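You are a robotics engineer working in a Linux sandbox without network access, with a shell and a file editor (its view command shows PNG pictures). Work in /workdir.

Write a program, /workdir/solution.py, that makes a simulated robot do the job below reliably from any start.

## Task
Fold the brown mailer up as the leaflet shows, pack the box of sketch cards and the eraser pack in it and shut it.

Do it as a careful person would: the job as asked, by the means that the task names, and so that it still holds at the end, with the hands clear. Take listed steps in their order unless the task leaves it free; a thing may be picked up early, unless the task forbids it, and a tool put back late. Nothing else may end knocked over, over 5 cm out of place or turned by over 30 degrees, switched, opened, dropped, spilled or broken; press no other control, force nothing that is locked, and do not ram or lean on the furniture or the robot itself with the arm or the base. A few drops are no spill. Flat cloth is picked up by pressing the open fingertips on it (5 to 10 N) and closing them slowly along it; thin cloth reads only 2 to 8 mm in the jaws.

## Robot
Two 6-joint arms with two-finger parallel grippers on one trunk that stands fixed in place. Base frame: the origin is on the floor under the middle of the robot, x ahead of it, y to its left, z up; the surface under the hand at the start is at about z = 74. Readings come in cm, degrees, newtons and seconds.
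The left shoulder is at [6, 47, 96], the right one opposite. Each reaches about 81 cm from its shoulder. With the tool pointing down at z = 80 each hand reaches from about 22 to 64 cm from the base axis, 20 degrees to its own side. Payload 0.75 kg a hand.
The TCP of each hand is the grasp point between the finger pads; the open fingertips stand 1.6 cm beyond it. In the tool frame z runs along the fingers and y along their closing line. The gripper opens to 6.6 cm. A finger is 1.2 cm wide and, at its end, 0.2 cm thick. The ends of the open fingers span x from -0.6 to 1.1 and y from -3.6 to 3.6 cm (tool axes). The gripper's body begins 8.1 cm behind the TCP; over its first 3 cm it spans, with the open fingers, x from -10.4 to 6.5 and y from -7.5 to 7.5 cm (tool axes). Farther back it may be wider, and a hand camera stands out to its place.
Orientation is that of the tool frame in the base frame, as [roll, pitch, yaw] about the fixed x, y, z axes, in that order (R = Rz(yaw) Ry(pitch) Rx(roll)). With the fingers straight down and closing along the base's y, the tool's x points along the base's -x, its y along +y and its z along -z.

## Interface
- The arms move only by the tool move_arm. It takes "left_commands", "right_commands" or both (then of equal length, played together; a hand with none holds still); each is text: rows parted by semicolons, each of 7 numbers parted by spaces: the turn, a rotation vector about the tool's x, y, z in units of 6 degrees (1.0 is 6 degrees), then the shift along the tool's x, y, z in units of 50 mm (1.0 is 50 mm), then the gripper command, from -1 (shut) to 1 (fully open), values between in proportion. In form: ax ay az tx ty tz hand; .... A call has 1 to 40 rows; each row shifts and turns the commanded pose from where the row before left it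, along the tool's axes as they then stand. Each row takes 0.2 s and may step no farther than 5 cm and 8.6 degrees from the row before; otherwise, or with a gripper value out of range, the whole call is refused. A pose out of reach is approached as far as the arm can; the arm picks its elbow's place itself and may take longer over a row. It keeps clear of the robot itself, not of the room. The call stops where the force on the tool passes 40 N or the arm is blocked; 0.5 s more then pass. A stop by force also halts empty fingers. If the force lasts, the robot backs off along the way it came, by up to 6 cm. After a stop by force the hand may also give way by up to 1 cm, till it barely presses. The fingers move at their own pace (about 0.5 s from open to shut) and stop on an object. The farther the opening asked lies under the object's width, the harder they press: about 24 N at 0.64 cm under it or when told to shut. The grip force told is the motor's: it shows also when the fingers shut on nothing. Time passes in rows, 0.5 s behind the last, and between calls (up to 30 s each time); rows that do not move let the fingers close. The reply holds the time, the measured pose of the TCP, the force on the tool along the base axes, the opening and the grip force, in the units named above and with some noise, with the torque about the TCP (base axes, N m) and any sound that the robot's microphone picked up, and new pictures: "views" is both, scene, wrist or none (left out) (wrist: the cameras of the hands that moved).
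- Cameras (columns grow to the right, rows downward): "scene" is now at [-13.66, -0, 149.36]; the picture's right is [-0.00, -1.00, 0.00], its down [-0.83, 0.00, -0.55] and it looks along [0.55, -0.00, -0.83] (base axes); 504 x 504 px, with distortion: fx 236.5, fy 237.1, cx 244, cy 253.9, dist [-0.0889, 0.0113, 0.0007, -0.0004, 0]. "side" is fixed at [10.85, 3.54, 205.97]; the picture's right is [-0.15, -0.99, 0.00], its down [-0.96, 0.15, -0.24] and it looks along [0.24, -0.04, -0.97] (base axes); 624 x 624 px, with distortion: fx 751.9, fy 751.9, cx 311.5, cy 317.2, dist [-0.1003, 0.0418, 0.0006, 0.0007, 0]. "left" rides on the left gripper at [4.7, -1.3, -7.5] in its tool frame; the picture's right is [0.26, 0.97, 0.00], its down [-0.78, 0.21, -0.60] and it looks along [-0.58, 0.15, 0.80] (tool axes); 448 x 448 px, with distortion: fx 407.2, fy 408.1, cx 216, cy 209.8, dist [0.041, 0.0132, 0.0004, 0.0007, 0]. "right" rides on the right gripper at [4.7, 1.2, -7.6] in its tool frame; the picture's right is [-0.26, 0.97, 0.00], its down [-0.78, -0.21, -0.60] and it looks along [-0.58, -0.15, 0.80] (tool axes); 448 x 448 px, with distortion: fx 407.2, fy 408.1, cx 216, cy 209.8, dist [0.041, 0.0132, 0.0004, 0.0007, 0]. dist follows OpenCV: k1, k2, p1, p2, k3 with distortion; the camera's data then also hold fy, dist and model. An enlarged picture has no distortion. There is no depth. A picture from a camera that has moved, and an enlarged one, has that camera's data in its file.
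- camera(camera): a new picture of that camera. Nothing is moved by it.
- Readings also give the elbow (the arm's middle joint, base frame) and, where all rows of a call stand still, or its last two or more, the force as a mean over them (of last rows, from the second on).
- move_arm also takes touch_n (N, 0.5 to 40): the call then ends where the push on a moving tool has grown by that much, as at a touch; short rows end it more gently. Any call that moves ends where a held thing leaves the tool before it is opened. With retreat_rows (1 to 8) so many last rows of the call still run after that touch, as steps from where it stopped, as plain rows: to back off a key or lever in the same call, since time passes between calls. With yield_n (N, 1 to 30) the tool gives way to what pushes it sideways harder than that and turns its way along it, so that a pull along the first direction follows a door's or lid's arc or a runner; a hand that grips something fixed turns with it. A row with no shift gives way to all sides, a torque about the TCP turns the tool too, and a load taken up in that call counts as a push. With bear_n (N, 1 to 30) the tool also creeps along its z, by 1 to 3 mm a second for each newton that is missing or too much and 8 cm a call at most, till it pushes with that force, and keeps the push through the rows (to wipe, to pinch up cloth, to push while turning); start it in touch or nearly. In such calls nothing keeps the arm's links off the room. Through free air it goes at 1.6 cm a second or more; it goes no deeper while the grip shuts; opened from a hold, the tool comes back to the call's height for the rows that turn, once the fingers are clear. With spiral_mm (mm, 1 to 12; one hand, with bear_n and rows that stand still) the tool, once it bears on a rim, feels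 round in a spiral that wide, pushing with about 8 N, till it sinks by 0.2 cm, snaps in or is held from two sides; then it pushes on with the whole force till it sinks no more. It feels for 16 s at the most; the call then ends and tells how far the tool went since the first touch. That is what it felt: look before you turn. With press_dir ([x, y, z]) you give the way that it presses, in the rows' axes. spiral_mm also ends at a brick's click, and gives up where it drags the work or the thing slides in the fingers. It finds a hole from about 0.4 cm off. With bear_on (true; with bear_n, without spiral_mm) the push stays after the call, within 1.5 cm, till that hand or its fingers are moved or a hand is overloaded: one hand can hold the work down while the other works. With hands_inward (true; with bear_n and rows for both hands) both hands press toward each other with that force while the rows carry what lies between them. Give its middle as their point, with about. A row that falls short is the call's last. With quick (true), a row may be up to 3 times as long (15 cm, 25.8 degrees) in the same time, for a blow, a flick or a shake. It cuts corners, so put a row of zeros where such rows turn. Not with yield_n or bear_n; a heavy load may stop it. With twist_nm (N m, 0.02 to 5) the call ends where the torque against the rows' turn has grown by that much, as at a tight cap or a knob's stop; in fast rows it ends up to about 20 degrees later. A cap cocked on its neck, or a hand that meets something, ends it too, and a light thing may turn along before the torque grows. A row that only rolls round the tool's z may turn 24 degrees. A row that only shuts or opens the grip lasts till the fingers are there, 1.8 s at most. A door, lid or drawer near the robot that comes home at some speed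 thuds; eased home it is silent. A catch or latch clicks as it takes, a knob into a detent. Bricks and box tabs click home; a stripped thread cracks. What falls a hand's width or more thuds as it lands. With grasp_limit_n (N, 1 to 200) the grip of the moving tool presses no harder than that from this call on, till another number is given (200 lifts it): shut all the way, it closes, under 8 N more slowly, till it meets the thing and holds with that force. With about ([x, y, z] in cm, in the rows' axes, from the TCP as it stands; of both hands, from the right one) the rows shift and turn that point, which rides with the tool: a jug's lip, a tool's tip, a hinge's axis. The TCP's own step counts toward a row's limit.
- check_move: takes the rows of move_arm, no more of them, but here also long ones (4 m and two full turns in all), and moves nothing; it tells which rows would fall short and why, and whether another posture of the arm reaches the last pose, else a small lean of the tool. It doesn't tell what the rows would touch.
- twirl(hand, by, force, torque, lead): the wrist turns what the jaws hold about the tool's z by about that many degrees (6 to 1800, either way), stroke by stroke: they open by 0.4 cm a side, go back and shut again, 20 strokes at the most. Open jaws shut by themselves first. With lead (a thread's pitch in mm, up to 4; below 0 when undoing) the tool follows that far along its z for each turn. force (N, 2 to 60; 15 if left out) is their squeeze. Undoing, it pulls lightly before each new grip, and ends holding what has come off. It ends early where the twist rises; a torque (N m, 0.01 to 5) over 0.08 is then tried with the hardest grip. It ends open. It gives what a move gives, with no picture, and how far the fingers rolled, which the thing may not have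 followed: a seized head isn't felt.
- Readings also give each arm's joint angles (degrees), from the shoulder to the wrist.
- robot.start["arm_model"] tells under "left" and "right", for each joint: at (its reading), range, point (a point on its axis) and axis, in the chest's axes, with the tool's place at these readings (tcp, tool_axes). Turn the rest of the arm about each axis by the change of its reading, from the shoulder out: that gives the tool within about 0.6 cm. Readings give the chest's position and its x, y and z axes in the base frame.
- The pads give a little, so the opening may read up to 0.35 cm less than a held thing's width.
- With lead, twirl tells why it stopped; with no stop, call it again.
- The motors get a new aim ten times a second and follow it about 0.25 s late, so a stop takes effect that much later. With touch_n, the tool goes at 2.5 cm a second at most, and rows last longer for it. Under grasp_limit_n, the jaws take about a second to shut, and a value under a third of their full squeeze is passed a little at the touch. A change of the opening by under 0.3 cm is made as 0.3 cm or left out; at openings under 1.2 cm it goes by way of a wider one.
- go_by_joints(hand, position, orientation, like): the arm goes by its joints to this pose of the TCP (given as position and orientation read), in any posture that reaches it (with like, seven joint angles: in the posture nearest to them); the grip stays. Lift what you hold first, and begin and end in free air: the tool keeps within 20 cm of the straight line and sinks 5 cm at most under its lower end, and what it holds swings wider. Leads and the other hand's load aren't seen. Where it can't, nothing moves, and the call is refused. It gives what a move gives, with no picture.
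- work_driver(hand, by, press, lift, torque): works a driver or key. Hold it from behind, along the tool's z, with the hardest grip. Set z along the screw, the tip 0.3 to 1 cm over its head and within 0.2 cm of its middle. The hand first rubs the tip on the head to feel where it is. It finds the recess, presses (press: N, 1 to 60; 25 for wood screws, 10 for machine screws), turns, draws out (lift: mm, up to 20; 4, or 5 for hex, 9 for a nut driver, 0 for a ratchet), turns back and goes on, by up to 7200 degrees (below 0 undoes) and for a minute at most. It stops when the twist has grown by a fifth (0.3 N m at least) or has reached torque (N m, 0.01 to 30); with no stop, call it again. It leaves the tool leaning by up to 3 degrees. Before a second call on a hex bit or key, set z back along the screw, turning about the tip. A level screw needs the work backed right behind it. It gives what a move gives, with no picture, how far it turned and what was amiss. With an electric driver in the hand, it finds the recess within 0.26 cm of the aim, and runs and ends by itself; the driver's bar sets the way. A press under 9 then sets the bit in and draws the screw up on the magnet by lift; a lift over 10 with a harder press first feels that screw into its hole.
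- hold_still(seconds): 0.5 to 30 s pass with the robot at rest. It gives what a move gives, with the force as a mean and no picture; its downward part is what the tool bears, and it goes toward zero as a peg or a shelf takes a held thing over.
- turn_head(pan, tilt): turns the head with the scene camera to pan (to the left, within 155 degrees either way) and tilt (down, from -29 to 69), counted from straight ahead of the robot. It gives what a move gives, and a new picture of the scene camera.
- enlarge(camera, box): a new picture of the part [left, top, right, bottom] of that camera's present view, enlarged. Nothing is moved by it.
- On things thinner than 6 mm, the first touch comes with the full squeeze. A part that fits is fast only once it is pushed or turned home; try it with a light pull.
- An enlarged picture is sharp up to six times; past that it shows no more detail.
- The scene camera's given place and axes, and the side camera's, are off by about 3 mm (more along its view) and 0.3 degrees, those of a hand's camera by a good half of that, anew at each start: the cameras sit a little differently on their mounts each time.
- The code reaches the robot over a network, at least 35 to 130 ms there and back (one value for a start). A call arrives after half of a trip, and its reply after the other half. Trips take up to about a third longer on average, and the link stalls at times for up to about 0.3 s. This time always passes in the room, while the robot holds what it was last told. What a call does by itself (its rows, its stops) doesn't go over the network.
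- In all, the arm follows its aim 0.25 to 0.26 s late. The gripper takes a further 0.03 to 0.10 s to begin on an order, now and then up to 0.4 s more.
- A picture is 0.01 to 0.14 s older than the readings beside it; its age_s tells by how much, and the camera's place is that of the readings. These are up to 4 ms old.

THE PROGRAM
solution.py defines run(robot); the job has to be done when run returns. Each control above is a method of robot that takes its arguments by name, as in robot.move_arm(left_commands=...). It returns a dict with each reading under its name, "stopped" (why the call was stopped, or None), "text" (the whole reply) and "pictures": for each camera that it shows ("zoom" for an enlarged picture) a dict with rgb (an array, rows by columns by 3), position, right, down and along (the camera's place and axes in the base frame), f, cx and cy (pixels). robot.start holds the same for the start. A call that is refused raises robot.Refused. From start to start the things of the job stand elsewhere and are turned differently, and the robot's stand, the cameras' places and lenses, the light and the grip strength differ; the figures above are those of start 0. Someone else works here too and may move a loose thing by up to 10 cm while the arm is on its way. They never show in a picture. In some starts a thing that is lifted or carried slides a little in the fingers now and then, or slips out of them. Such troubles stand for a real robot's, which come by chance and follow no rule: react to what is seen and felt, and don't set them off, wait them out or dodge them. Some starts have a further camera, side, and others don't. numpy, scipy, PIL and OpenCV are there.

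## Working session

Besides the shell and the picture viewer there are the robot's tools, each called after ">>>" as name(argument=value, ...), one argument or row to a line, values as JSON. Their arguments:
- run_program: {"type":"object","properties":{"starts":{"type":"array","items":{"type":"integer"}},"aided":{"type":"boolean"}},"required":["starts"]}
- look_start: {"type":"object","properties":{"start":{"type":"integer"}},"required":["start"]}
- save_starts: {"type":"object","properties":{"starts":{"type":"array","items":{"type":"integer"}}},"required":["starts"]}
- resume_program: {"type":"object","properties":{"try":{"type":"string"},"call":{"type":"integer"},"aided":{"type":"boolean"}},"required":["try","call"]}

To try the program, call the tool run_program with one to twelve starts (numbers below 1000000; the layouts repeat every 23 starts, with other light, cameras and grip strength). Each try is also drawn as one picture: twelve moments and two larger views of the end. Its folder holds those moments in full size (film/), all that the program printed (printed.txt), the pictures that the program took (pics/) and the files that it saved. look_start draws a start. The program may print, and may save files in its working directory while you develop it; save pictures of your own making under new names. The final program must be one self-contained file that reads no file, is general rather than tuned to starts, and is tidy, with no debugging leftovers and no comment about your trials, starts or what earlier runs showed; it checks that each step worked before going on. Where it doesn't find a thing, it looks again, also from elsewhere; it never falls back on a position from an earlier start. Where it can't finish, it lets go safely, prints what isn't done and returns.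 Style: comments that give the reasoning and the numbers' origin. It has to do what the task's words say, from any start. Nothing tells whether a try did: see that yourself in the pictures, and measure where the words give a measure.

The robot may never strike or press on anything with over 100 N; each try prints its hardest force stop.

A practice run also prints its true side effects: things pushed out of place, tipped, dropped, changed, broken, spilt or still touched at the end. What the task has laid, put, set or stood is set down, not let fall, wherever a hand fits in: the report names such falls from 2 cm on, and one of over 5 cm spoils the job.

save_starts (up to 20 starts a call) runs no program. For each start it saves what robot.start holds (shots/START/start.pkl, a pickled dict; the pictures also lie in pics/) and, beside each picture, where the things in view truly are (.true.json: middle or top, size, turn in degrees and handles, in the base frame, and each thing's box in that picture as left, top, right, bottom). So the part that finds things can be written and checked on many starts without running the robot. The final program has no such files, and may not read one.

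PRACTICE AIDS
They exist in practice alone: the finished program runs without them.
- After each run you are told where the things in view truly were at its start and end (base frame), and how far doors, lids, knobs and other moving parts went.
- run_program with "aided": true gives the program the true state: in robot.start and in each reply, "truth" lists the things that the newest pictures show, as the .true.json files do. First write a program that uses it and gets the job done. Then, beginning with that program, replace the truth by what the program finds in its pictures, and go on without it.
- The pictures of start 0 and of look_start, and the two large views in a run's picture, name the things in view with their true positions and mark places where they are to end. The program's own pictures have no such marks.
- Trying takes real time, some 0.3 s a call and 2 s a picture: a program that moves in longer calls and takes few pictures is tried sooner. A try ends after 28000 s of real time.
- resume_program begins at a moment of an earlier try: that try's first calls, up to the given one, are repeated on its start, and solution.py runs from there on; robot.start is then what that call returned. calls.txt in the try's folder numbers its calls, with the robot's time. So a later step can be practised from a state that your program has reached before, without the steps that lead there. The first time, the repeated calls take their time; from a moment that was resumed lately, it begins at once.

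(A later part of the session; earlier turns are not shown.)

```bash
cd /workdir && ls -la src dev && wc -l src/*.py dev/*.py && cat src/a_geom.py src/b_model.py src/c_arm.py
```

```text
dev:
total 124
drwxr-xr-x 2 agent agent  4096 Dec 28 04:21 .
drwxr-xr-x 8 agent agent  4096 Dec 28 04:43 ..
-rw-r--r-- 1 agent agent  1176 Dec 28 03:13 an1.py
-rw-r--r-- 1 agent agent   795 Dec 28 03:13 an2.py
-rw-r--r-- 1 agent agent  1348 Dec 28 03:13 an3.py
-rw-r--r-- 1 agent agent   968 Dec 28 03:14 an4.py
-rw-r--r-- 1 agent agent  1248 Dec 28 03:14 an5.py
-rw-r--r-- 1 agent agent 31321 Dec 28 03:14 cal.pkl
-rwxr-xr-x 1 agent agent  4161 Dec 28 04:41 dry.py
-rw-r--r-- 1 agent agent  5994 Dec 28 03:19 fake.py
-rw-r--r-- 1 agent agent  3449 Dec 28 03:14 flatfit.py
-rw-r--r-- 1 agent agent  4808 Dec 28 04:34 harness.py
-rw-r--r-- 1 agent agent  1303 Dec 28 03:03 lib0.py
-rw-r--r-- 1 agent agent  3917 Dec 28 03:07 lib1.py
-rwxr-xr-x 1 agent agent   150 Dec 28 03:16 log.sh
-rwxr-xr-x 1 agent agent   216 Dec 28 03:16 mk.sh
-rw-r--r-- 1 agent agent  3569 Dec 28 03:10 model.py
-rwxr-xr-x 1 agent agent  1056 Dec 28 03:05 mont.py
-rw-r--r-- 1 agent agent  5086 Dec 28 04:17 plan.py
-rw-r--r-- 1 agent agent  1241 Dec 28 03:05 rect.py

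src:
total 56
drwxr-xr-x 2 agent agent 4096 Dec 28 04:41 .
drwxr-xr-x 8 agent agent 4096 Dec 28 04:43 ..
-rw-r--r-- 1 agent agent 1924 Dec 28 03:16 a_geom.py
-rw-r--r-- 1 agent agent 3669 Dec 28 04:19 b_model.py
-rw-r--r-- 1 agent agent 9170 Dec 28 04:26 c_arm.py
-rw-r--r-- 1 agent agent 8200 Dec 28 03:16 d_vision.py
-rw-r--r-- 1 agent agent 5649 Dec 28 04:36 e_setup.py
-rw-r--r-- 1 agent agent 6560 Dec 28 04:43 g_fold.py
   82 src/a_geom.py
   79 src/b_model.py
  191 src/c_arm.py
  170 src/d_vision.py
  116 src/e_setup.py
  115 src/g_fold.py
   18 dev/an1.py
   13 dev/an2.py
   19 dev/an3.py
   18 dev/an4.py
   19 dev/an5.py
   76 dev/dry.py
  104 dev/fake.py
   56 dev/flatfit.py
   77 dev/harness.py
   26 dev/lib0.py
   73 dev/lib1.py
   59 dev/model.py
   21 dev/mont.py
   89 dev/plan.py
   21 dev/rect.py
 1442 total
import cv2
import numpy as np
from scipy.optimize import least_squares
from scipy.spatial.transform import Rotation

LEFT, RIGHT = 1, -1                     # a side is the sign of y (or v) on it
SIDES = (LEFT, RIGHT)
NAME = {LEFT: "left", RIGHT: "right"}
X, Y, Z = np.eye(3)


class Trouble(Exception):
    """A step did not work; the text says what is not done."""


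# ---------------------------------------------------------------------------
# Geometry (cm and degrees; poses are 4 x 4 matrices)
# ---------------------------------------------------------------------------

def sin(a):
    return np.sin(np.radians(a))


def cos(a):
    return np.cos(np.radians(a))


def norm(v):
    return float(np.linalg.norm(v))


def unit(v):
    return np.asarray(v, float) / norm(v)


def turn(axis, degrees):
    return cv2.Rodrigues(unit(axis) * np.radians(degrees))[0]


def turn_vector(R):
    """The rotation vector of R, in degrees."""
    return np.degrees(Rotation.from_matrix(R).as_rotvec())


def pose(p, R=np.eye(3)):
    T = np.eye(4)
    T[:3, :3], T[:3, 3] = R, p
    return T


def inv(T):
    return pose(-T[:3, :3].T @ T[:3, 3], T[:3, :3].T)


def apply(T, points):
    return np.asarray(points, float) @ T[:3, :3].T + T[:3, 3]


def about(point, R):
    """The motion that turns by R about a point."""
    return pose(point - R @ np.asarray(point, float), R)


def nudge(x, centre=np.zeros(3)):
    """A shift x[:3] with a turn by the rotation vector x[3:6] about centre."""
    R = cv2.Rodrigues(np.radians(np.asarray(x[3:6], float)))[0]
    return pose(x[:3] + centre - R @ centre, R)


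def flat_pose(x, y, z, yaw):
    return pose([x, y, z], turn(Z, yaw))


def yaw_of(T):
    return float(np.degrees(np.arctan2(T[1, 0], T[0, 0])))


def between(A, B, f):
    R = cv2.Rodrigues(np.radians(turn_vector(A[:3, :3].T @ B[:3, :3])) * f)[0]
    return pose(A[:3, 3] + (B[:3, 3] - A[:3, 3]) * f, A[:3, :3] @ R)


# ---------------------------------------------------------------------------
# The mailer. Its frame lies on the table under the middle of the floor:
# u from the front wall to the lid, v to the left, w up. The outline was
# measured in an enlarged picture of the flat blank, to about 0.3 mm.
# ---------------------------------------------------------------------------

CARD = 0.25             # thickness of the board
HALF_U = 5.9            # middle of the floor to the front and back creases
HALF_V = 9.3            # middle of the floor to the side creases
WALL = 5.3              # height of the walls
EAR_V = 9.0             # the ears' creases
LID = 11.45             # lid, from its hinge to the crease of the tuck flap
WING_V = 8.27           # the lid wings' creases


class Panel:
    def __init__(self, parent, hinge, axis, outline):
        self.parent = parent
        self.hinge = np.array([*hinge, CARD / 2])
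        self.axis = np.array(axis, float)       # positive angles fold the panel in
        self.outline = np.array(outline, float)


def make_panels():
    """Panels by name, each after its parent; those of one side as (name, side)."""
    def both_v(half):
        return half + [(u, -v) for u, v in half[::-1]]

    def both_u(half):
        return half + [(-u, v) for u, v in half[::-1]]

    panels = {
        "floor": Panel(None, (0, 0), Z, both_v([(-HALF_U, HALF_V), (HALF_U, HALF_V)])),
        "front": Panel("floor", (-HALF_U, 0), Y, both_v(
            [(-5.9, 9.0), (-11.2, 9.0), (-11.2, 1.1), (-10.65, 0.95), (-10.25, 0.55), (-10.1, 0.01)])),
        "back": Panel("floor", (HALF_U, 0), -Y, both_v([(5.9, 9.0), (11.2, 9.0)])),
        "lid": Panel("back", (11.2, 0), -Y, both_v([(11.2, 8.27), (22.65, 8.27)])),
        "tuck": Panel("lid", (22.65, 0), -Y, both_v(
            [(22.65, 7.73), (25.14, 7.73), (25.95, 7.56), (26.67, 7.1), (27.15, 6.4), (27.33, 5.52)])),
    }
    ear = [(6.2, 9.0), (6.2, 14.02), (6.57, 14.42), (9.4, 14.42), (10.8, 11.97), (11.0, 9.0)]
    for s in SIDES:
        for name, parent, crease, outline in (
                ("outer", "floor", HALF_V, both_u([(5.9, 9.3), (6.06, 9.9), (6.06, 14.65)])),
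                ("rim", ("outer", s), 14.65, both_u([(5.62, 14.65), (5.62, 15.3)])),
                ("inner", ("rim", s), 15.3, both_u(
                    [(5.62, 15.3), (5.33, 20.35), (4.3, 20.35), (4.05, 20.66), (2.15, 20.66), (1.9, 20.35)])),
                ("front ear", "front", EAR_V, [(-u, v) for u, v in ear]),
                ("back ear", "back", EAR_V, ear),
                ("wing", "lid", WING_V,
                 [(11.45, 8.27), (11.58, 8.9), (11.97, 9.62), (12.64, 10.36), (13.7, 11.18), (14.9, 11.9),
                  (16.3, 12.56), (20.43, 12.56), (22.0, 8.27)])):
            panels[name, s] = Panel(parent, (0, s * crease), s * X, np.array(outline) * [1, s])
    return panels


PANELS = make_panels()
SLOTS = [np.array([(1.87, 8.43), (4.3, 8.43), (4.3, 8.89), (1.87, 8.89)]) * [a, b]
         for a in (1, -1) for b in (1, -1)]


def panel_frames(angles):
    """For each panel, the motion from where it lies in the flat blank to where it is folded."""
    frames = {}
    for name, panel in PANELS.items():
        frames[name] = np.eye(4) if panel.parent is None else \
            frames[panel.parent] @ about(panel.hinge, turn(panel.axis, angles.get(name, 0.0)))
    return frames


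def folded(name, angles, u, v, above=0.0):
    """Where a point of a panel lies when folded; above counts from the middle of the board."""
    return apply(panel_frames(angles)[name], [u, v, CARD / 2 + above])


def lift(outline, w):
    return np.c_[outline, np.full(len(outline), w)]


# ---------------------------------------------------------------------------
# The arms
# ---------------------------------------------------------------------------

TIP = pose([0.25, 0.0, 1.55])   # the middle of the fingertips, in the tool frame
OPEN = 6.6
DOWN = np.diag([-1.0, 1.0, -1.0])
# Measured on the arms: friction leaves each joint so many degrees behind its aim,
# the arm's weight puts it off by so many more, and it gives one radian to so many N m.
JOINT_LAG = np.array([0.28, 0.66, 0.45, 0.13, 0.12, 0.35])
JOINT_SAG = np.array([0.0, -0.6, 0.1, 0.0, -0.3, 0.0])
JOINT_STIFFNESS = np.array([65, 230, 220, 20, 95, 8])


def aim(side, out=0.0, back=0.0, spin=0.0):
    """A hand's orientation, mirrored for the right hand.

    From fingers down and closing along v, the hand spins about the vertical
    (at -90 the fingers close along u and the hand camera looks inward). Then
    the wrist leans back (to +u) and out (to the hand's own side).
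    """
    return turn(X, -side * out) @ turn(Y, back) @ turn(Z, side * spin) @ DOWN


def mirrored(side, T):
    """The pose for either hand that matches the left hand's pose T."""
    return np.diag([1, side, 1, 1]) @ T @ np.diag([1, side, 1, 1])


def shifted(T, by):
    return pose(by) @ T


class Hand:
    """One arm. Its poses are those of the fingertips' middle, where they truly are."""

    def __init__(self, side, start):
        self.side, self.name = side, NAME[side]
        model = start["arm_model"][self.name]
        chest = pose(start["chest position"], np.array(start["chest axes"]).T)
        self.real = [k for k, axis in enumerate(model["axis"]) if norm(axis) > 0.5]
        self.at = np.array(model["at"])[self.real]
        self.limits = np.array(model["range"])[self.real]
        self.points = apply(chest, model["point"])[self.real]
        self.axes = np.array([unit(model["axis"][k]) for k in self.real]) @ chest[:3, :3].T
        tool = Rotation.from_matrix(np.array(model["tool_axes"]).T).as_matrix()
        self.home = chest @ pose(model["tcp"], tool) @ TIP
        self.offsets = np.zeros(6)      # true joint angles minus their readings
        self.mount = np.eye(4)          # the hand camera's true pose in the frame of its given one
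        self.opening = start[self.name + "_opening"]
        self.sag = JOINT_SAG.copy()
        self.read(start)
        self.adopt()
        self.sent = self.forward(self.q_read + self.sag)

    def forward(self, q, jacobian=False):
        T, axes, points = np.eye(4), [], []
        for axis, point, angle in zip(self.axes, self.points, q - self.at):
            axes.append(T[:3, :3] @ axis)
            points.append(apply(T, point))
            T = T @ about(point, turn(axis, angle))
        T = T @ self.home
        if not jacobian:
            return T
        return T, np.vstack([np.cross(axes, T[:3, 3] - np.array(points)).T, np.array(axes).T])

    def inverse(self, goal, q):
        """The joint angles near q that reach goal, or come closest (damped Newton steps)."""
        weight = np.array([1, 1, 1, 20, 20, 20])        # a radian counts as the hand's length
        for _ in range(60):
            T, J = self.forward(q, True)
            miss = weight * np.r_[goal[:3, 3] - T[:3, 3], np.radians(turn_vector(goal[:3, :3] @ T[:3, :3].T))]
            if norm(miss) < 1e-3:
                break
            J = J * weight[:, None]
            step = np.linalg.solve(J.T @ J + (0.02 + norm(miss)) * np.eye(6), J.T @ miss)
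            q = q + np.degrees(step) * min(1.0, 0.3 / np.abs(step).max())
        return q

    def swing(self, goal):
        """Waypoints to goal, on a straight line, that turn the hand the way round that its joints allow."""
        start, first = self.goal, self.q_goal + self.offsets
        last = first
        for f in (0.25, 0.5, 0.75, 1):
            last = self.inverse(between(start, goal, f), last)
        if last[4] < 0:                 # the wrist's other posture
            last = last * [1, 1, 1, 1, -1, 1] + [0, 0, 0, 180, 0, 180]
        last = self.inverse(goal, (last + 180) % 360 - 180)
        count = int(np.abs(last - first).max() / 25) + 1
        return [pose(between(start, goal, f)[:3, 3], self.forward(first + (last - first) * f)[:3, :3])
                for f in (np.arange(count) + 1) / count]

    def read(self, reply):
        R = Rotation.from_euler("xyz", reply[self.name + "_orientation"], degrees=True).as_matrix()
        self.reading = pose(reply[self.name + "_position"], R) @ TIP
        # The pose is given more finely than the joint angles.
        self.q_read = self.inverse(self.reading, np.array(reply[self.name + "_joint angles"])[self.real])
        self.width = reply[self.name + "_opening"]
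        self.force = np.array(reply[self.name + "_force"])

    def adopt(self):
        """Take the present pose for the commanded one, as the robot does after a stop."""
        self.sent, self.q_goal = self.reading, self.q_read
        self.way, self.push = np.zeros(6), np.zeros(3)

    @property
    def now(self):
        return self.forward(self.q_read + self.offsets)

    @property
    def goal(self):
        return self.forward(self.q_goal + self.offsets)

    @property
    def lag(self):
        """From where the fingertips are to where they are meant to be."""
        return self.goal[:3, 3] - self.now[:3, 3]

    def row(self, goal, opening, push):
        """The row that takes the fingertips to goal and has them push with a force there.

        Each joint is aimed ahead by its friction, its sag and its share of the push.
        """
        q = self.inverse(goal, self.q_goal + self.offsets) - self.offsets
        self.way = np.clip(self.way + (q - self.q_goal) / 0.1, -1, 1)
        torques = push @ self.forward(q + self.offsets, True)[1][:3] / 100
        sent = self.forward(q + self.sag + JOINT_LAG * self.way + np.degrees(torques / JOINT_STIFFNESS))
        step = TIP @ inv(self.sent) @ sent @ inv(TIP)
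        self.sent, self.q_goal, self.opening, self.push = sent, q, opening, push
        numbers = [*turn_vector(step[:3, :3]) / 6, *step[:3, 3] / 5, np.clip(2 * opening / OPEN - 1, -1, 1)]
        return " ".join("%.5f" % n for n in numbers)


def finger(T, opening, way):
    """The hand's pose that puts one finger, the one on the side of the direction way, at T."""
    return T @ pose([0, -np.sign(T[:3, 1] @ way) * opening / 2, 0])


class Arms:
    def __init__(self, robot):
        self.robot = robot
        self.hands = {s: Hand(s, robot.start) for s in SIDES}
        self.heard = ""

    def __getitem__(self, side):
        return self.hands[side]

    def move(self, paths, grip=None, push=None, speed=3.5, rest=0, free=False, **options):
        """Move the hands through their waypoints together, by up to speed cm a row.

        paths gives each moving side a pose or a list of them. grip gives sides the
        opening, and push the force that they are to exert, as one value or one for
        each waypoint; both last till they are changed. After a move that ends free,
        what is left of the miss is taken for sag.
        """
        def listed(value):
            return value if isinstance(value, list) else [value]

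        grip, push = grip or {}, push or {}
        sides = [s for s in SIDES if s in paths or s in grip or s in push]
        tracks = {s: [[self[s].goal] + listed(paths.get(s, [])), [self[s].push] + listed(push.get(s, [])),
                      [self[s].opening] + listed(grip.get(s, []))] for s in sides}
        rows = {s: [] for s in sides}
        for k in range(max(2, *(len(p) for s in sides for p in tracks[s])) - 1):
            ends = {s: [p[min(i, len(p) - 1)] for p in tracks[s] for i in (k, k + 1)] for s in sides}
            count = max(max(norm(B[:3, 3] - A[:3, 3]) / speed, norm(G - F) / 6, abs(b - a) / 2.5,
                            norm(turn_vector(A[:3, :3].T @ B[:3, :3])) / min(6.5, 8 * speed))
                        for A, B, F, G, a, b in ends.values())
            count = max(1, int(np.ceil(count - 1e-6)))
            for s, (A, B, F, G, a, b) in ends.items():
                rows[s] += [(between(A, B, f), a + (b - a) * f, F + (G - F) * f) for f in (np.arange(count) + 1) / count]
        rows = {s: r + r[-1:] * (rest + free) for s, r in rows.items()}
        for first in range(0, len(rows[sides[0]]), 40):
            commands = {NAME[s] + "_commands": "; ".join(self[s].row(*row) for row in rows[s][first:first + 40])
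                        for s in sides}
            reply = self.robot.move_arm(**commands, **options)
            self.take(reply, sides)
        for s in sides if free else ():
            self[s].sag = self[s].sag + 0.4 * np.clip(self[s].q_goal - self[s].q_read, -0.6, 0.6)
        return reply

    def take(self, reply, moved):
        for hand in self.hands.values():
            hand.read(reply)
        cut = [s for s in moved if reply["stopped"] or any(k.startswith(NAME[s] + " hand") for k in reply)]
        for s in cut:
            self[s].adopt()
        if cut:
            raise Trouble("a move was cut short: %s" % (reply["stopped"] or [v for k, v in reply.items() if " hand" in k]))
```

```bash
cd /workdir && cat src/d_vision.py src/e_setup.py
```

```text
# ---------------------------------------------------------------------------
# Pictures
# ---------------------------------------------------------------------------

class View:
    """A picture with its lens and the camera's given pose."""

    def __init__(self, picture):
        self.rgb = np.asarray(picture["rgb"])
        self.size = self.rgb.shape[0]
        self.f = np.array([picture["f"], picture.get("fy", picture["f"])], float)
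        self.centre = np.array([picture["cx"], picture["cy"]], float)
        self.dist = picture.get("dist")
        axes = np.array([picture["right"], picture["down"], picture["along"]], float).T
        self.given = pose(picture["position"], Rotation.from_matrix(axes).as_matrix())
        self.pose = self.given
        smooth = cv2.GaussianBlur(self.rgb.astype(np.float32), (0, 0), 1.0)
        total = smooth.sum(2) + 12
        self.bright = total / 3
        self.warm = (smooth[..., 0] - smooth[..., 1]) / total      # brown card high, green table low

    def pixels(self, Q):
        """Where points in the camera's frame show."""
        p = Q[..., :2] / np.maximum(Q[..., 2:], 0.5)
        if self.dist is not None:
            k1, k2, p1, p2, k3 = self.dist
            x, y = p[..., 0], p[..., 1]
            r = np.minimum(x * x + y * y, 2.5)
            gain = 1 + r * (k1 + r * (k2 + r * k3))
            p = np.stack([x * gain + 2 * p1 * x * y + p2 * (r + 2 * x * x),
                          y * gain + 2 * p2 * x * y + p1 * (r + 2 * y * y)], -1)
        return p * self.f + self.centre

    def project(self, points):
        return self.pixels(apply(inv(self.pose), points))


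def sample(image, px):
    px = px.astype(np.float32)
    return cv2.remap(image, px[..., 0], px[..., 1], cv2.INTER_LINEAR,
                     borderMode=cv2.BORDER_CONSTANT, borderValue=(np.nan,) * 4)


def blank_rim():
    """Points along the flat blank's cut edges, with their outward normals."""
    scale, shift = 20, np.array([14, 22])
    mask = np.zeros((45 * scale, 45 * scale), np.uint8)
    outlines = [p.outline for p in PANELS.values()] + SLOTS
    for k, outline in enumerate(outlines):
        cv2.fillPoly(mask, [np.round((outline + shift) * scale * 16).astype(np.int32)], int(k < len(PANELS)), shift=4)

    def card(points):
        cell = np.round((points + shift) * scale).astype(int)
        return mask[cell[:, 1], cell[:, 0]] > 0

    points, normals = [], []
    for outline in outlines:
        for a, b in zip(outline, np.roll(outline, -1, 0)):
            count = int(norm(b - a) / 0.35)
            if count < 2:
                continue
            along = a + (b - a) * ((np.arange(count) + 0.5) / count)[:, None]
            for n in unit([b[1] - a[1], a[0] - b[0]]) * np.array([[1], [-1]]):
                cut = card(along - 0.15 * n) & ~card(along + 0.15 * n) & ~card(along + 0.3 * n)
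                points += list(along[cut])
                normals += [n] * int(cut.sum())
    return lift(np.array(points), CARD), lift(np.array(normals), 0)


RIM_POINTS, RIM_NORMALS = blank_rim()


def warmth_levels(view):
    """The warmth of the table and of the card, as the two clusters of the well lit pixels."""
    values = view.warm[view.bright > 0.5 * np.percentile(view.bright, 70)][::7]
    low, high = np.percentile(values, [3, 97])
    for _ in range(8):
        middle = (low + high) / 2
        low, high = np.median(values[values <= middle]), np.median(values[values > middle])
    return float(low), float(high)


def match_rim(view, C, reach, levels):
    """Seek the blank's edges within reach pixels of where the pose C (blank in camera) shows them.

    Returns the points on the blank, where they are seen, and the edge's normal there.
    """
    low, high = levels
    P = RIM_POINTS.copy()
    P[((inv(C)[:3, 3] - P) * RIM_NORMALS).sum(1) > 0, 2] = 0       # a cut face that shows ends at the table
    Q = apply(C, P)
    px = view.pixels(Q)
    along = view.pixels(apply(C, P + 0.05 * np.cross(Z, RIM_NORMALS))) - px
    n = along[:, ::-1] * [1, -1] / (np.linalg.norm(along, axis=1)[:, None] + 1e-9)
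    n *= np.sign((n * (view.pixels(apply(C, P + 0.05 * RIM_NORMALS)) - px)).sum(1))[:, None]
    shown = (Q[:, 2] > 3) & (px > 3).all(1) & (px < view.size - 3).all(1)
    P, px, n = P[shown], px[shown], n[shown]
    if not len(P):
        return P, px, n
    steps = np.arange(-reach - 2, reach + 2.1, 0.5)
    line = px[:, None] + steps[None, :, None] * n[:, None]
    warm, bright = sample(view.warm, line), sample(view.bright, line)
    middle, dark = (low + high) / 2, 0.3 * np.percentile(view.bright, 70)
    edge = (warm[:, :-8] > middle) & (warm[:, 8:] < middle) & (warm[:, :-8] - warm[:, 8:] > 0.35 * (high - low)) \
        & (np.minimum(bright[:, :-8], bright[:, 8:]) > dark)
    slope = np.nan_to_num(warm[:, 2:-6] - warm[:, 6:-2]) * edge
    peak = (slope > 0.8 * slope.max(1, keepdims=True)) \
        & (np.abs(np.arange(slope.shape[1]) - slope.argmax(1)[:, None]) < 5)
    offset = (slope * peak * steps[4:-4]).sum(1) / ((slope * peak).sum(1) + 1e-9)
    found = slope.max(1) > 0
    return P[found], (px + offset[:, None] * n)[found], n[found]


def fit_blank(view, C, slide=0):
    """The flat blank's pose in the camera's frame, from the guess C, and the edge points that fit.

    With slide, the guess may be so many pixels off.
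    """
    levels = low, high = warmth_levels(view)
    if slide:
        seen = np.clip((view.warm - (low + high) / 2) / (high - low) * 3, -1, 1) \
            * (view.bright > 0.4 * np.percentile(view.bright, 70))
        drawn = np.full((view.size + 2 * slide,) * 2, -1, np.float32)
        for panel in PANELS.values():
            Q = apply(C, lift(panel.outline, CARD))
            if Q[:, 2].min() > 2:
                cv2.fillPoly(drawn, [np.round(np.clip(view.pixels(Q), -5e3, 5e3) + slide).astype(np.int32)], 1)
        score = cv2.matchTemplate(drawn, seen.astype(np.float32), cv2.TM_CCORR)
        dy, dx = np.degrees((np.array(np.unravel_index(score.argmax(), score.shape)) - slide) / view.f[0])
        C = nudge([0, 0, 0, dy, -dx, 0]) @ C
    for reach in (25, 18, 12, 8, 5, 4, 3) if slide else (8, 5, 4, 3):
        P, px, n = match_rim(view, C, reach, levels)
        if len(P) < 30:
            return C, (P[:0], px[:0], n[:0])
        Q = apply(C, P)
        fit = least_squares(lambda x: ((view.pixels(apply(nudge(x, Q.mean(0)), Q)) - px) * n).sum(1), np.zeros(6),
                            loss="cauchy", f_scale=max(0.5, reach / 5), x_scale=[1, 1, 1, 3, 3, 3], max_nfev=20)
        C = nudge(fit.x, Q.mean(0)) @ C
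    good = np.abs(fit.fun) < 1.5
    return C, (P[good], px[good], n[good])


def from_above(view, image, z, x_range, y_range, scale):
    """An image of the view as the plane at height z looks from above (rows: x, columns: y)."""
    x, y = np.meshgrid(np.arange(*x_range, 1 / scale), np.arange(*y_range, 1 / scale), indexing="ij")
    return sample(image, view.project(np.stack([x, y, np.full_like(x, z)], -1)))


def seek_blank(view, table):
    """The flat blank's rough pose: its outline is tried at every place and turn."""
    scale, x_range, y_range, half = 2, (-10, 90), (-62, 62), 30
    low, high = warmth_levels(view)
    seen = np.clip((view.warm - (low + high) / 2) / (high - low) * 3, -1, 1) \
        * (view.bright > 0.4 * np.percentile(view.bright, 70))
    seen = np.nan_to_num(from_above(view, seen.astype(np.float32), table, x_range, y_range, scale))
    best = (-np.inf, None)
    for yaw in range(-90, 91, 3):
        drawn = np.zeros((2 * half * scale + 1,) * 2, np.float32)
        for panel in PANELS.values():
            px = (panel.outline @ turn(Z, yaw)[:2, :2].T + half)[:, ::-1] * scale
            cv2.fillPoly(drawn, [np.round(px).astype(np.int32)], 1)
        area = drawn.sum()
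        drawn = 2 * drawn - cv2.dilate(drawn, np.ones((9, 9)))
        score = cv2.matchTemplate(seen, drawn, cv2.TM_CCORR) / area
        row, column = np.unravel_index(score.argmax(), score.shape)
        if score.max() > best[0]:
            best = score.max(), flat_pose(x_range[0] + half + row / scale, y_range[0] + half + column / scale, table, yaw)
    return best[1] if best[0] > 0.6 else None


# ---------------------------------------------------------------------------
# Finding the blank and calibrating on it
# ---------------------------------------------------------------------------

TABLE = 74.0


class Setup:
    def __init__(self, robot):
        self.robot = robot
        self.arms = Arms(robot)
        self.M = None                   # the mailer's pose
        self.angles = {}                # its creases' angles
        self.head_fix = np.eye(4)       # the scene camera's true pose in the frame of its given one

    def place(self, side, u, v, w, R):
        """A hand pose in the mailer's frame; v counts toward the given side."""
        return self.M @ pose([u, side * v, w], R)

    def parked(self, side):
        return pose([32, side * 27, 100], aim(side, 10, 0, -60))

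    def park(self, *sides):
        self.arms.move({s: self.arms[s].swing(self.parked(s)) for s in sides or SIDES})

    def leave(self, side, *ways, **options):
        """Go by some waypoints to the parking place, without turning the hand further."""
        last = ways[-1] if ways else self.arms[side].goal
        self.arms.move({side: [*ways, pose(self.parked(side)[:3, 3], last[:3, :3])]}, **options)

    def come(self, ways, opening):
        """Turn each hand at its parking place, then go through its waypoints, which lie in free air."""
        turns = {s: self.arms[s].swing(pose(self.parked(s)[:3, 3], ways[s][0][:3, :3])) for s in ways}
        count = max(map(len, turns.values()))
        self.arms.move({s: turns[s] + turns[s][-1:] * (count - len(turns[s])) + ways[s] for s in ways},
                       grip={s: opening for s in ways}, free=True)

    def zoom(self, point, half):
        """An enlarged scene picture that spans half cm to each side of a point."""
        Q = apply(inv(self.head.given), point)
        x, y = self.head.pixels(Q)
        d = half / Q[2] * self.head.f[0]
        x, y = np.clip([x, y], d, self.head.size - d)
        reply = self.robot.enlarge(camera="scene", box=[int(round(n)) for n in (x - d, y - d, x + d, y + d)])
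        view = View(reply["pictures"]["zoom"])
        view.pose = view.given @ self.head_fix
        return view

    def hand_view(self, side, reply=None):
        hand = self.arms[side]
        reply = reply or self.robot.camera(camera=hand.name)
        view = View(reply["pictures"][hand.name])
        view.q, view.on_hand = hand.q_read, inv(hand.reading) @ view.given
        view.pose = hand.now @ view.on_hand @ hand.mount
        return view

    def begin(self):
        self.arms.move({s: pose(np.maximum(self.arms[s].now[:3, 3], [-99, -99, 100]), self.arms[s].now[:3, :3])
                        for s in SIDES}, grip={s: OPEN for s in SIDES})
        self.park()
        self.head = View(self.robot.turn_head(pan=0, tilt=54)["pictures"]["scene"])

    def find_blank(self):
        rough = seek_blank(self.zoom([42, 0, TABLE], 42), TABLE)
        if rough is None:
            raise Trouble("the flat mailer was not found")
        view = self.zoom(apply(rough, [7, 0, 0]), 25)
        C, edges = fit_blank(view, inv(view.pose) @ rough, slide=15)
        P, px, n = edges
        fit = least_squares(lambda x: ((view.project(apply(flat_pose(x[0], x[1], TABLE, x[2]), P)) - px) * n).sum(1),
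                            [rough[0, 3], rough[1, 3], yaw_of(rough)], loss="cauchy")
        self.M = flat_pose(fit.x[0], fit.x[1], TABLE, fit.x[2])
        return view, edges

    def calibrate(self):
        scene, scene_edges = self.find_blank()
        shots = []
        middle = self.M[:3, 3]
        for s in SIDES:
            for u, v, height, out, back, spin in ((2, 9, 21, 8, -5, 25), (4, 6, 15, 32, -12, -25), (1, 5, 22, 5, 0, -55),
                                                  (0, 6, 12, 15, -22, -95), (-2, 8, 17, 20, 8, -140), (2, 9, 14, 5, 20, -100)):
                R = aim(s, out, back, spin)
                look = R @ [-0.58, 0, 0.8]
                target = middle + [u, s * v, 0]
                target[1] = s * max(s * target[1], 3)
                tip = target + look * (height + 8) / look[2] - R @ [4.7, 0, -9.1]
                tip[0] = np.clip(tip[0], 26, 44)
                tip[1] = s * np.clip(s * tip[1], 0, 20)
                view = self.hand_view(s, self.arms.move({s: pose(tip, R)}, free=True, views="wrist"))
                C, edges = fit_blank(view, inv(view.pose) @ self.M, slide=70)
                if len(edges[0]) > 80:
                    shots.append((s, view, edges))
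            self.park(s)

        def misses(x):
            M = flat_pose(*x[:2], TABLE, x[2])
            out = []
            for s, view, (P, px, n) in shots + [(0, scene, scene_edges)]:
                if s:
                    k = 9 if s == LEFT else 21
                    camera = self.arms[s].forward(view.q + x[k:k + 6]) @ view.on_hand @ nudge(x[k + 6:k + 12])
                else:
                    camera = view.given @ nudge(x[3:9])
                out.append(((view.pixels(apply(inv(camera) @ M, P[::2])) - px[::2]) * n[::2]).sum(1) * 0.3)
            spread = np.r_[.3, .3, .6, .3, .3, .3, np.tile([1, .3, .3, 3, 3, 3, .15, .15, .4, .2, .2, .2], 2)]
            return np.concatenate(out + [x[3:] / spread])

        x = np.r_[self.M[:2, 3], yaw_of(self.M), np.zeros(30)]
        x = least_squares(misses, x, max_nfev=12).x
        fit = least_squares(misses, x, loss="soft_l1", max_nfev=12)
        x = fit.x
        self.M, self.head_fix = flat_pose(*x[:2], TABLE, x[2]), nudge(x[3:9])
        for s, k in ((LEFT, 9), (RIGHT, 21)):
            self.arms[s].offsets, self.arms[s].mount = x[k:k + 6], nudge(x[k + 6:k + 12])
```

```bash
cd /workdir && cat src/g_fold.py dev/harness.py dev/mk.sh dev/log.sh
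```

```text
# ---------------------------------------------------------------------------
# Folding
# ---------------------------------------------------------------------------

def blend(x, table):
    """Interpolate the rows of a table by its first column."""
    table = np.array(table, float)
    return [np.interp(x, table[:, 0], column) for column in table[:, 1:].T]


def steps(a, b, size=10):
    return list(np.linspace(a, b, int(np.ceil(abs(b - a) / size)) + 1))


class Fold(Setup):
    def along(self, side, u, v, w):
        """A vector in the mailer's frame; v counts toward the given side."""
        return self.M[:3, :3] @ [u, side * v, w]

    def hold(self, side, T, opening=OPEN, force=14):
        """Press the fingertips down at T."""
        self.come({side: [shifted(T, 9 * Z), shifted(T, 1.2 * Z)]}, opening)
        self.arms.move({side: [T, T]}, push={side: [0 * Z, -force * Z]}, speed=0.6)

    def unhold(self, side):
        T = self.arms[side].goal
        self.leave(side, T, shifted(T, 1.2 * Z), shifted(T, 8 * Z - 3 * T[:3, 2]), push={side: 0 * Z})

    def drag(self, goal, spots):
        """Slide the mailer to the pose goal, with one hand pressed on it at each spot."""
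        starts = {s: self.place(s, *spots[s], CARD, aim(s, 18, 0, 0)) for s in SIDES}
        self.come({s: [shifted(T, 8 * Z), shifted(T, Z)] for s, T in starts.items()}, 0)
        self.arms.move({s: [T, T] for s, T in starts.items()}, push={s: [0 * Z, -7 * Z] for s in SIDES}, speed=0.5)
        motion = goal @ inv(self.M)
        ends = {s: apply(motion, self.arms[s].now[:3, 3]) for s in SIDES}
        self.arms.move({s: [between(np.eye(4), motion, f) @ T for f in (0.25, 0.5, 0.75, 1)]
                        for s, T in starts.items()}, speed=0.8)
        for _ in range(3):          # friction holds the soft arms back
            miss = {s: (ends[s] - self.arms[s].now[:3, 3]) * [1, 1, 0] for s in SIDES}
            if max(map(norm, miss.values())) < 0.12:
                break
            self.arms.move({s: shifted(self.arms[s].goal, miss[s]) for s in SIDES}, speed=0.3)
        slack = {s: shifted(self.arms[s].goal, -self.arms[s].lag * [1, 1, 0]) for s in SIDES}
        self.arms.move({s: [T, T, shifted(T, Z), shifted(T, 8 * Z)] for s, T in slack.items()},
                       push={s: [-7 * Z, 0 * Z] for s in SIDES})
        self.park()

    def pry(self, side, u, crease, edge, top, force=3.5):
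        """Raise a flat panel that points to the side by the friction of a fingertip on its edge."""
        opening, outward = 4.2, self.along(side, 0, 1, 0)

        def at(angle, beyond=0.0):
            tip = apply(about([u, crease, CARD / 2], turn(X, angle)), [u, edge + beyond, 0.0])
            return finger(self.place(side, *tip, aim(side, 10 - 0.7 * angle, 0, 0)), opening, outward)

        self.come({side: [shifted(at(0, 0.6), 8 * Z), shifted(at(0, 0.6), Z)]}, opening)
        self.arms.move({side: [at(0, 0.6), at(0, 0.6), at(0), at(0)]}, speed=0.3,
                       push={side: [0 * Z, -2 * Z, -2 * Z, -force * outward]})
        angles = steps(0, top, 4)
        self.arms.move({side: [at(a) for a in angles]}, speed=0.25,
                       push={side: [self.along(side, 0, -force * cos(a), -force * sin(a)) for a in angles]})
        S(self, side); T_(self, 'pried')
        self.arms.move({side: [at(top), at(top, 1.0)]}, push={side: 0 * Z}, speed=0.5)
        self.leave(side, shifted(at(top, 1.5), 6 * Z))

    def raise_wall(self, side, name, peak):
        """Take the front or back wall by the ear that is pried up, and bend it over to the angle peak."""
        end, ear = (1 if name == "back" else -1), (name + " ear", LEFT)

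        grasp = [3.7, 1.6]              # the fingertips' distance from the wall's crease and from the ear's

        @noted(self, lambda wall: {name: wall, (ear[0], side): blend(wall, EAR_BEND)[0]})
        def at(wall):
            F = panel_frames({name: wall, ear: blend(wall, EAR_BEND)[0]})[ear]
            R = turn(Z, -end * 36) @ np.array([[end, 0, 0], [0, 0, -1], [0, end, 0]])
            return self.M @ mirrored(side, F @ pose([end * (HALF_U + grasp[0]), EAR_V + grasp[1], CARD / 2], R))

        @noted(self, lambda wall, bend, *more: {name: wall, (ear[0], side): bend})
        def scoop(wall, bend, u, depth, opening, under=0.0):
            tip = folded(ear, {name: wall, ear: bend}, end * u, EAR_V + depth, -CARD / 2 - under)
            tip = apply(self.M, np.maximum(tip, [-99, 0, 0.3]) * [1, side, 1])
            return finger(pose(tip, at(30)[:3, :3]), opening, -Z)

        def load(wall):
            return 2.5 * self.along(side, -end * sin(wall), 0, cos(wall))

        start = scoop(0, 0, 8.4, 6.3, 3.5)
        self.come({side: [shifted(start, 8 * Z), shifted(start, 0.8 * Z)]}, 3.5)
        self.arms.move({side: [start, scoop(0, 0, 8.4, 4.6, 3.5), scoop(0, 20, 8.5, 4.3, 3.5, 0.3),
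                               scoop(0, 36, 8.7, 4.0, 3.5, 0.1), scoop(0, 38, 9.6, 1.6, 3.5, 0.1),
                               scoop(4, 36, 9.6, 1.6, 2.2), scoop(16, 33, 9.6, 1.6, 1.5), scoop(30, 30, 9.6, 1.6, 1.3), at(30)]},
                       grip={side: [3.5] * 5 + [2.2, 1.5, 1.3, 0]}, push={side: [0 * Z] * 5 + [load(0), load(30)]},
                       speed=0.4, rest=2)
        S(self, side); T_(self, 'pinched')
        for first, last in ((30, 55), (55, 90)):
            self.arms.move({side: [at(a) for a in steps(first, last)]}, speed=0.6,
                           push={side: [load(a) for a in steps(first, last)]})
            # The ear slips in the fingers while it lines up with them.
            u, v, w = apply(inv(self.M), self.arms[side].now[:3, 3]) * [end, side, 1] - [HALF_U, EAR_V, CARD / 2]
            grasp[:] = u * cos(last) + w * sin(last), v / cos(blend(last, EAR_BEND)[0])
        self.arms.move({side: at(90)}, push={side: -3 * Z})
        self.unhold(-side)
        self.arms.move({side: [at(a) for a in steps(90, peak)]}, speed=0.6)
        self.robot.hold_still(seconds=14)
        S(self, side); T_(self, 'peak')
        self.arms.move({side: [at(a) for a in steps(peak, 138)]}, speed=0.6)
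        self.arms.move({}, grip={side: 1.0}, rest=2)
        self.arms.move({}, grip={side: 0}, rest=2)
        self.arms.move({side: [at(a) for a in steps(138, 88)]}, speed=0.6)
        S(self, side); T_(self, 'back')
        self.arms.move({side: [at(88)] * 2}, push={side: 0 * Z}, grip={side: [0, 3.5]}, rest=1)
        self.leave(side, at(88) @ pose(-8 * Z))


EAR_BEND = [(30, 29), (60, 17), (90, 2), (120, -14), (150, -28)]
# ---- development harness
import pickle, glob, os, copy, traceback
np.set_printoptions(precision=2, suppress=True, linewidth=200)
TN={'front wall':'front','back wall':'back','lid':'lid'}
for _s in SIDES:
    for _a,_b in (('outer wall','outer'),('wall top','rim'),('inner wall','inner'),('front ear','front ear'),('back ear','back ear'),('lid wing','wing')): TN[NAME[_s]+' '+_a]=(_b,_s)
def short(n): return n if isinstance(n,str) else ''.join(w[0] for w in n[0].split()).upper()+{'outer':'u','rim':'m','inner':'n','wing':'g'}.get(n[0],'')+'LR'[n[1]<0].lower()
class Tap:
    def __init__(s,robot,n=0):
        s._r=robot; s.start=robot.start; s.Refused=robot.Refused; s.n=n; s.truth={}; s.fresh={}; s.t=0; s.note(robot.start)
    def note(s,r):
        s.t=r.get('t',s.t)
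        for t in r.get('truth') or []:
            n=t['name'].replace('brown mailer ',''); n=TN.get(n,'tuck' if 'tuck' in n else n); s.truth[n]=t; s.fresh[n]=s.n
        if 'text' in r:
            for l in r['text'].split('\n'):
                if l and not l.startswith(('left_','right_','left joints','right joints','t:','chest','head','picture')) and 'it has an f' not in l and 'stops so far' not in l and 'truth' not in l: LOG('   >>',l[:200])
    def __getattr__(s,name):
        def f(**k):
            s.n+=1; r=getattr(s._r,name)(**k); s.note(r); return r
        return f
_LOGF=[None]
def LOG(*a):
    if _LOGF[0] is None: _LOGF[0]=open('log.txt','w')
    print(*a,file=_LOGF[0],flush=True)
def true_M(job):
    t=job.robot.truth['brown mailer']; return flat_pose(t['centre'][0],t['centre'][1],74.,t['yaw']+90)
def true_angles(job): return {k:v['now'] for k,v in job.robot.truth.items() if 'now' in v}
def T(job,label='',cam='scene',half=20):
    if cam=='scene': job.zoom(apply(job.M,[2,0,3]),half)
    elif cam=='side':
        c=View(job.side_pic); Q=apply(inv(c.given),apply(job.M,[2,0,3])); x,y=c.pixels(Q); d=half/Q[2]*c.f[0]
        job.robot.enlarge(camera='side',box=[int(x-d),int(y-d),int(x+d),int(y+d)])
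    elif cam: job.robot.camera(camera=cam)
    R=job.robot; t=R.truth.get('brown mailer')
    if t: LOG('T#%d'%R.n,label,t['centre'],t['yaw']+90,'tilt',t['tilt'],' '.join('%s=%.0f%s'%(short(k),v['now'],'' if R.fresh[k]==R.n else '?') for k,v in sorted(R.truth.items(),key=lambda kv:str(kv[0])) if 'now' in v and abs(v['now'])>.5))
def S(job,*sides):
    for s in sides:
        h=job.arms[s]; Mi=inv(job.M)
        LOG('  #%d'%job.robot.n,NAME[s][0],'at',(Mi@h.now)[:3,3],'lag',Mi[:3,:3]@h.lag,'F',Mi[:3,:3]@h.force,'o',h.width,'w%d'%h.q_read[4])
def save(job,name):
    r=job.robot; job.robot=job.arms.robot=None
    pickle.dump((to_plain(job.__dict__),r.n,r.truth),open('state_%s.pkl'%name,'wb')); job.robot=job.arms.robot=r
    LOG('saved',name,'call',r.n,'t',r.t)
def to_plain(o):
    if isinstance(o,dict): return {k:to_plain(v) for k,v in o.items()}
    if isinstance(o,(list,tuple)): return type(o)(to_plain(v) for v in o)
    if type(o).__name__ in globals() and hasattr(o,'__dict__'): return {'__cls__':type(o).__name__,'d':to_plain(o.__dict__)}
    return o
def from_plain(o):
    if isinstance(o,dict):
        if '__cls__' in o:
            x=object.__new__(globals()[o['__cls__']]); x.__dict__=from_plain(o['d']); return x
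        return {k:from_plain(v) for k,v in o.items()}
    if isinstance(o,(list,tuple)): return type(o)(from_plain(v) for v in o)
    return o
def load(robot,cls,run,name):
    d,n,truth=pickle.load(open(glob.glob('/workdir/runs/%s*/state_%s.pkl'%(run,name))[0],'rb'))
    job=object.__new__(cls); job.__dict__=from_plain(d); job.robot=job.arms.robot=Tap(robot,n)
    for k,v in truth.items(): job.robot.truth.setdefault(k,v); job.robot.fresh.setdefault(k,0)
    return job
def fresh(robot,cls):
    job=cls(Tap(robot)); job.side_pic=robot.start['pictures'].get('side'); return job
T_=T
def noted(job,angles): return lambda f:f
def Q(job,s,label=''):
    h=job.arms[s]; LOG('  q',label,h.q_read.astype(int),'err',h.q_goal-h.q_read,'way',h.way.round(0).astype(int),'lag',h.lag,'F',h.force)
def truth_pose(job):
    R=job.robot; A=[];B=[]; F=panel_frames(true_angles(job))
    for k,t in R.truth.items():
        if 'pivot' in t and R.fresh[k]==R.n and k in PANELS and (PANELS[k].parent=='floor' or k[0] in('rim','inner') and abs(R.truth.get(('outer',k[1]),{}).get('now',99))<5):
            A.append(apply(F[PANELS[k].parent],PANELS[k].hinge)[:2]); B.append(t['pivot'][:2])
    t=R.truth['brown mailer']; A=np.array(A+[[0,0]]); B=np.array(B+[t['centre'][:2]])
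    f=lambda x:np.r_[(A@turn(Z,x[2])[:2,:2].T+x[:2]-B).ravel()/.04,(x[2]-t['yaw']-90)/.3]
    return least_squares(f,[*t['centre'][:2],t['yaw']+90],loss='soft_l1').x
def sync(job,label='',off=(-.67,0,-.45)):
    T(job,label); x=truth_pose(job)+off; job.M=flat_pose(x[0],x[1],74,x[2]); job.angles=true_angles(job)
#!/bin/bash
# build a development solution.py from src/*, the harness and the experiment on stdin
cd /workdir; cat src/[a-y]_*.py dev/harness.py - > solution.py; python3 -m py_compile solution.py; rm -rf __pycache__
#!/bin/bash
cd /workdir; n=$(ls runs | tail -1 | cut -c1-3); for d in runs/${1:-$n}_*; do echo "== $d"; cat $d/log.txt 2>/dev/null; done; date +%H:%M
```

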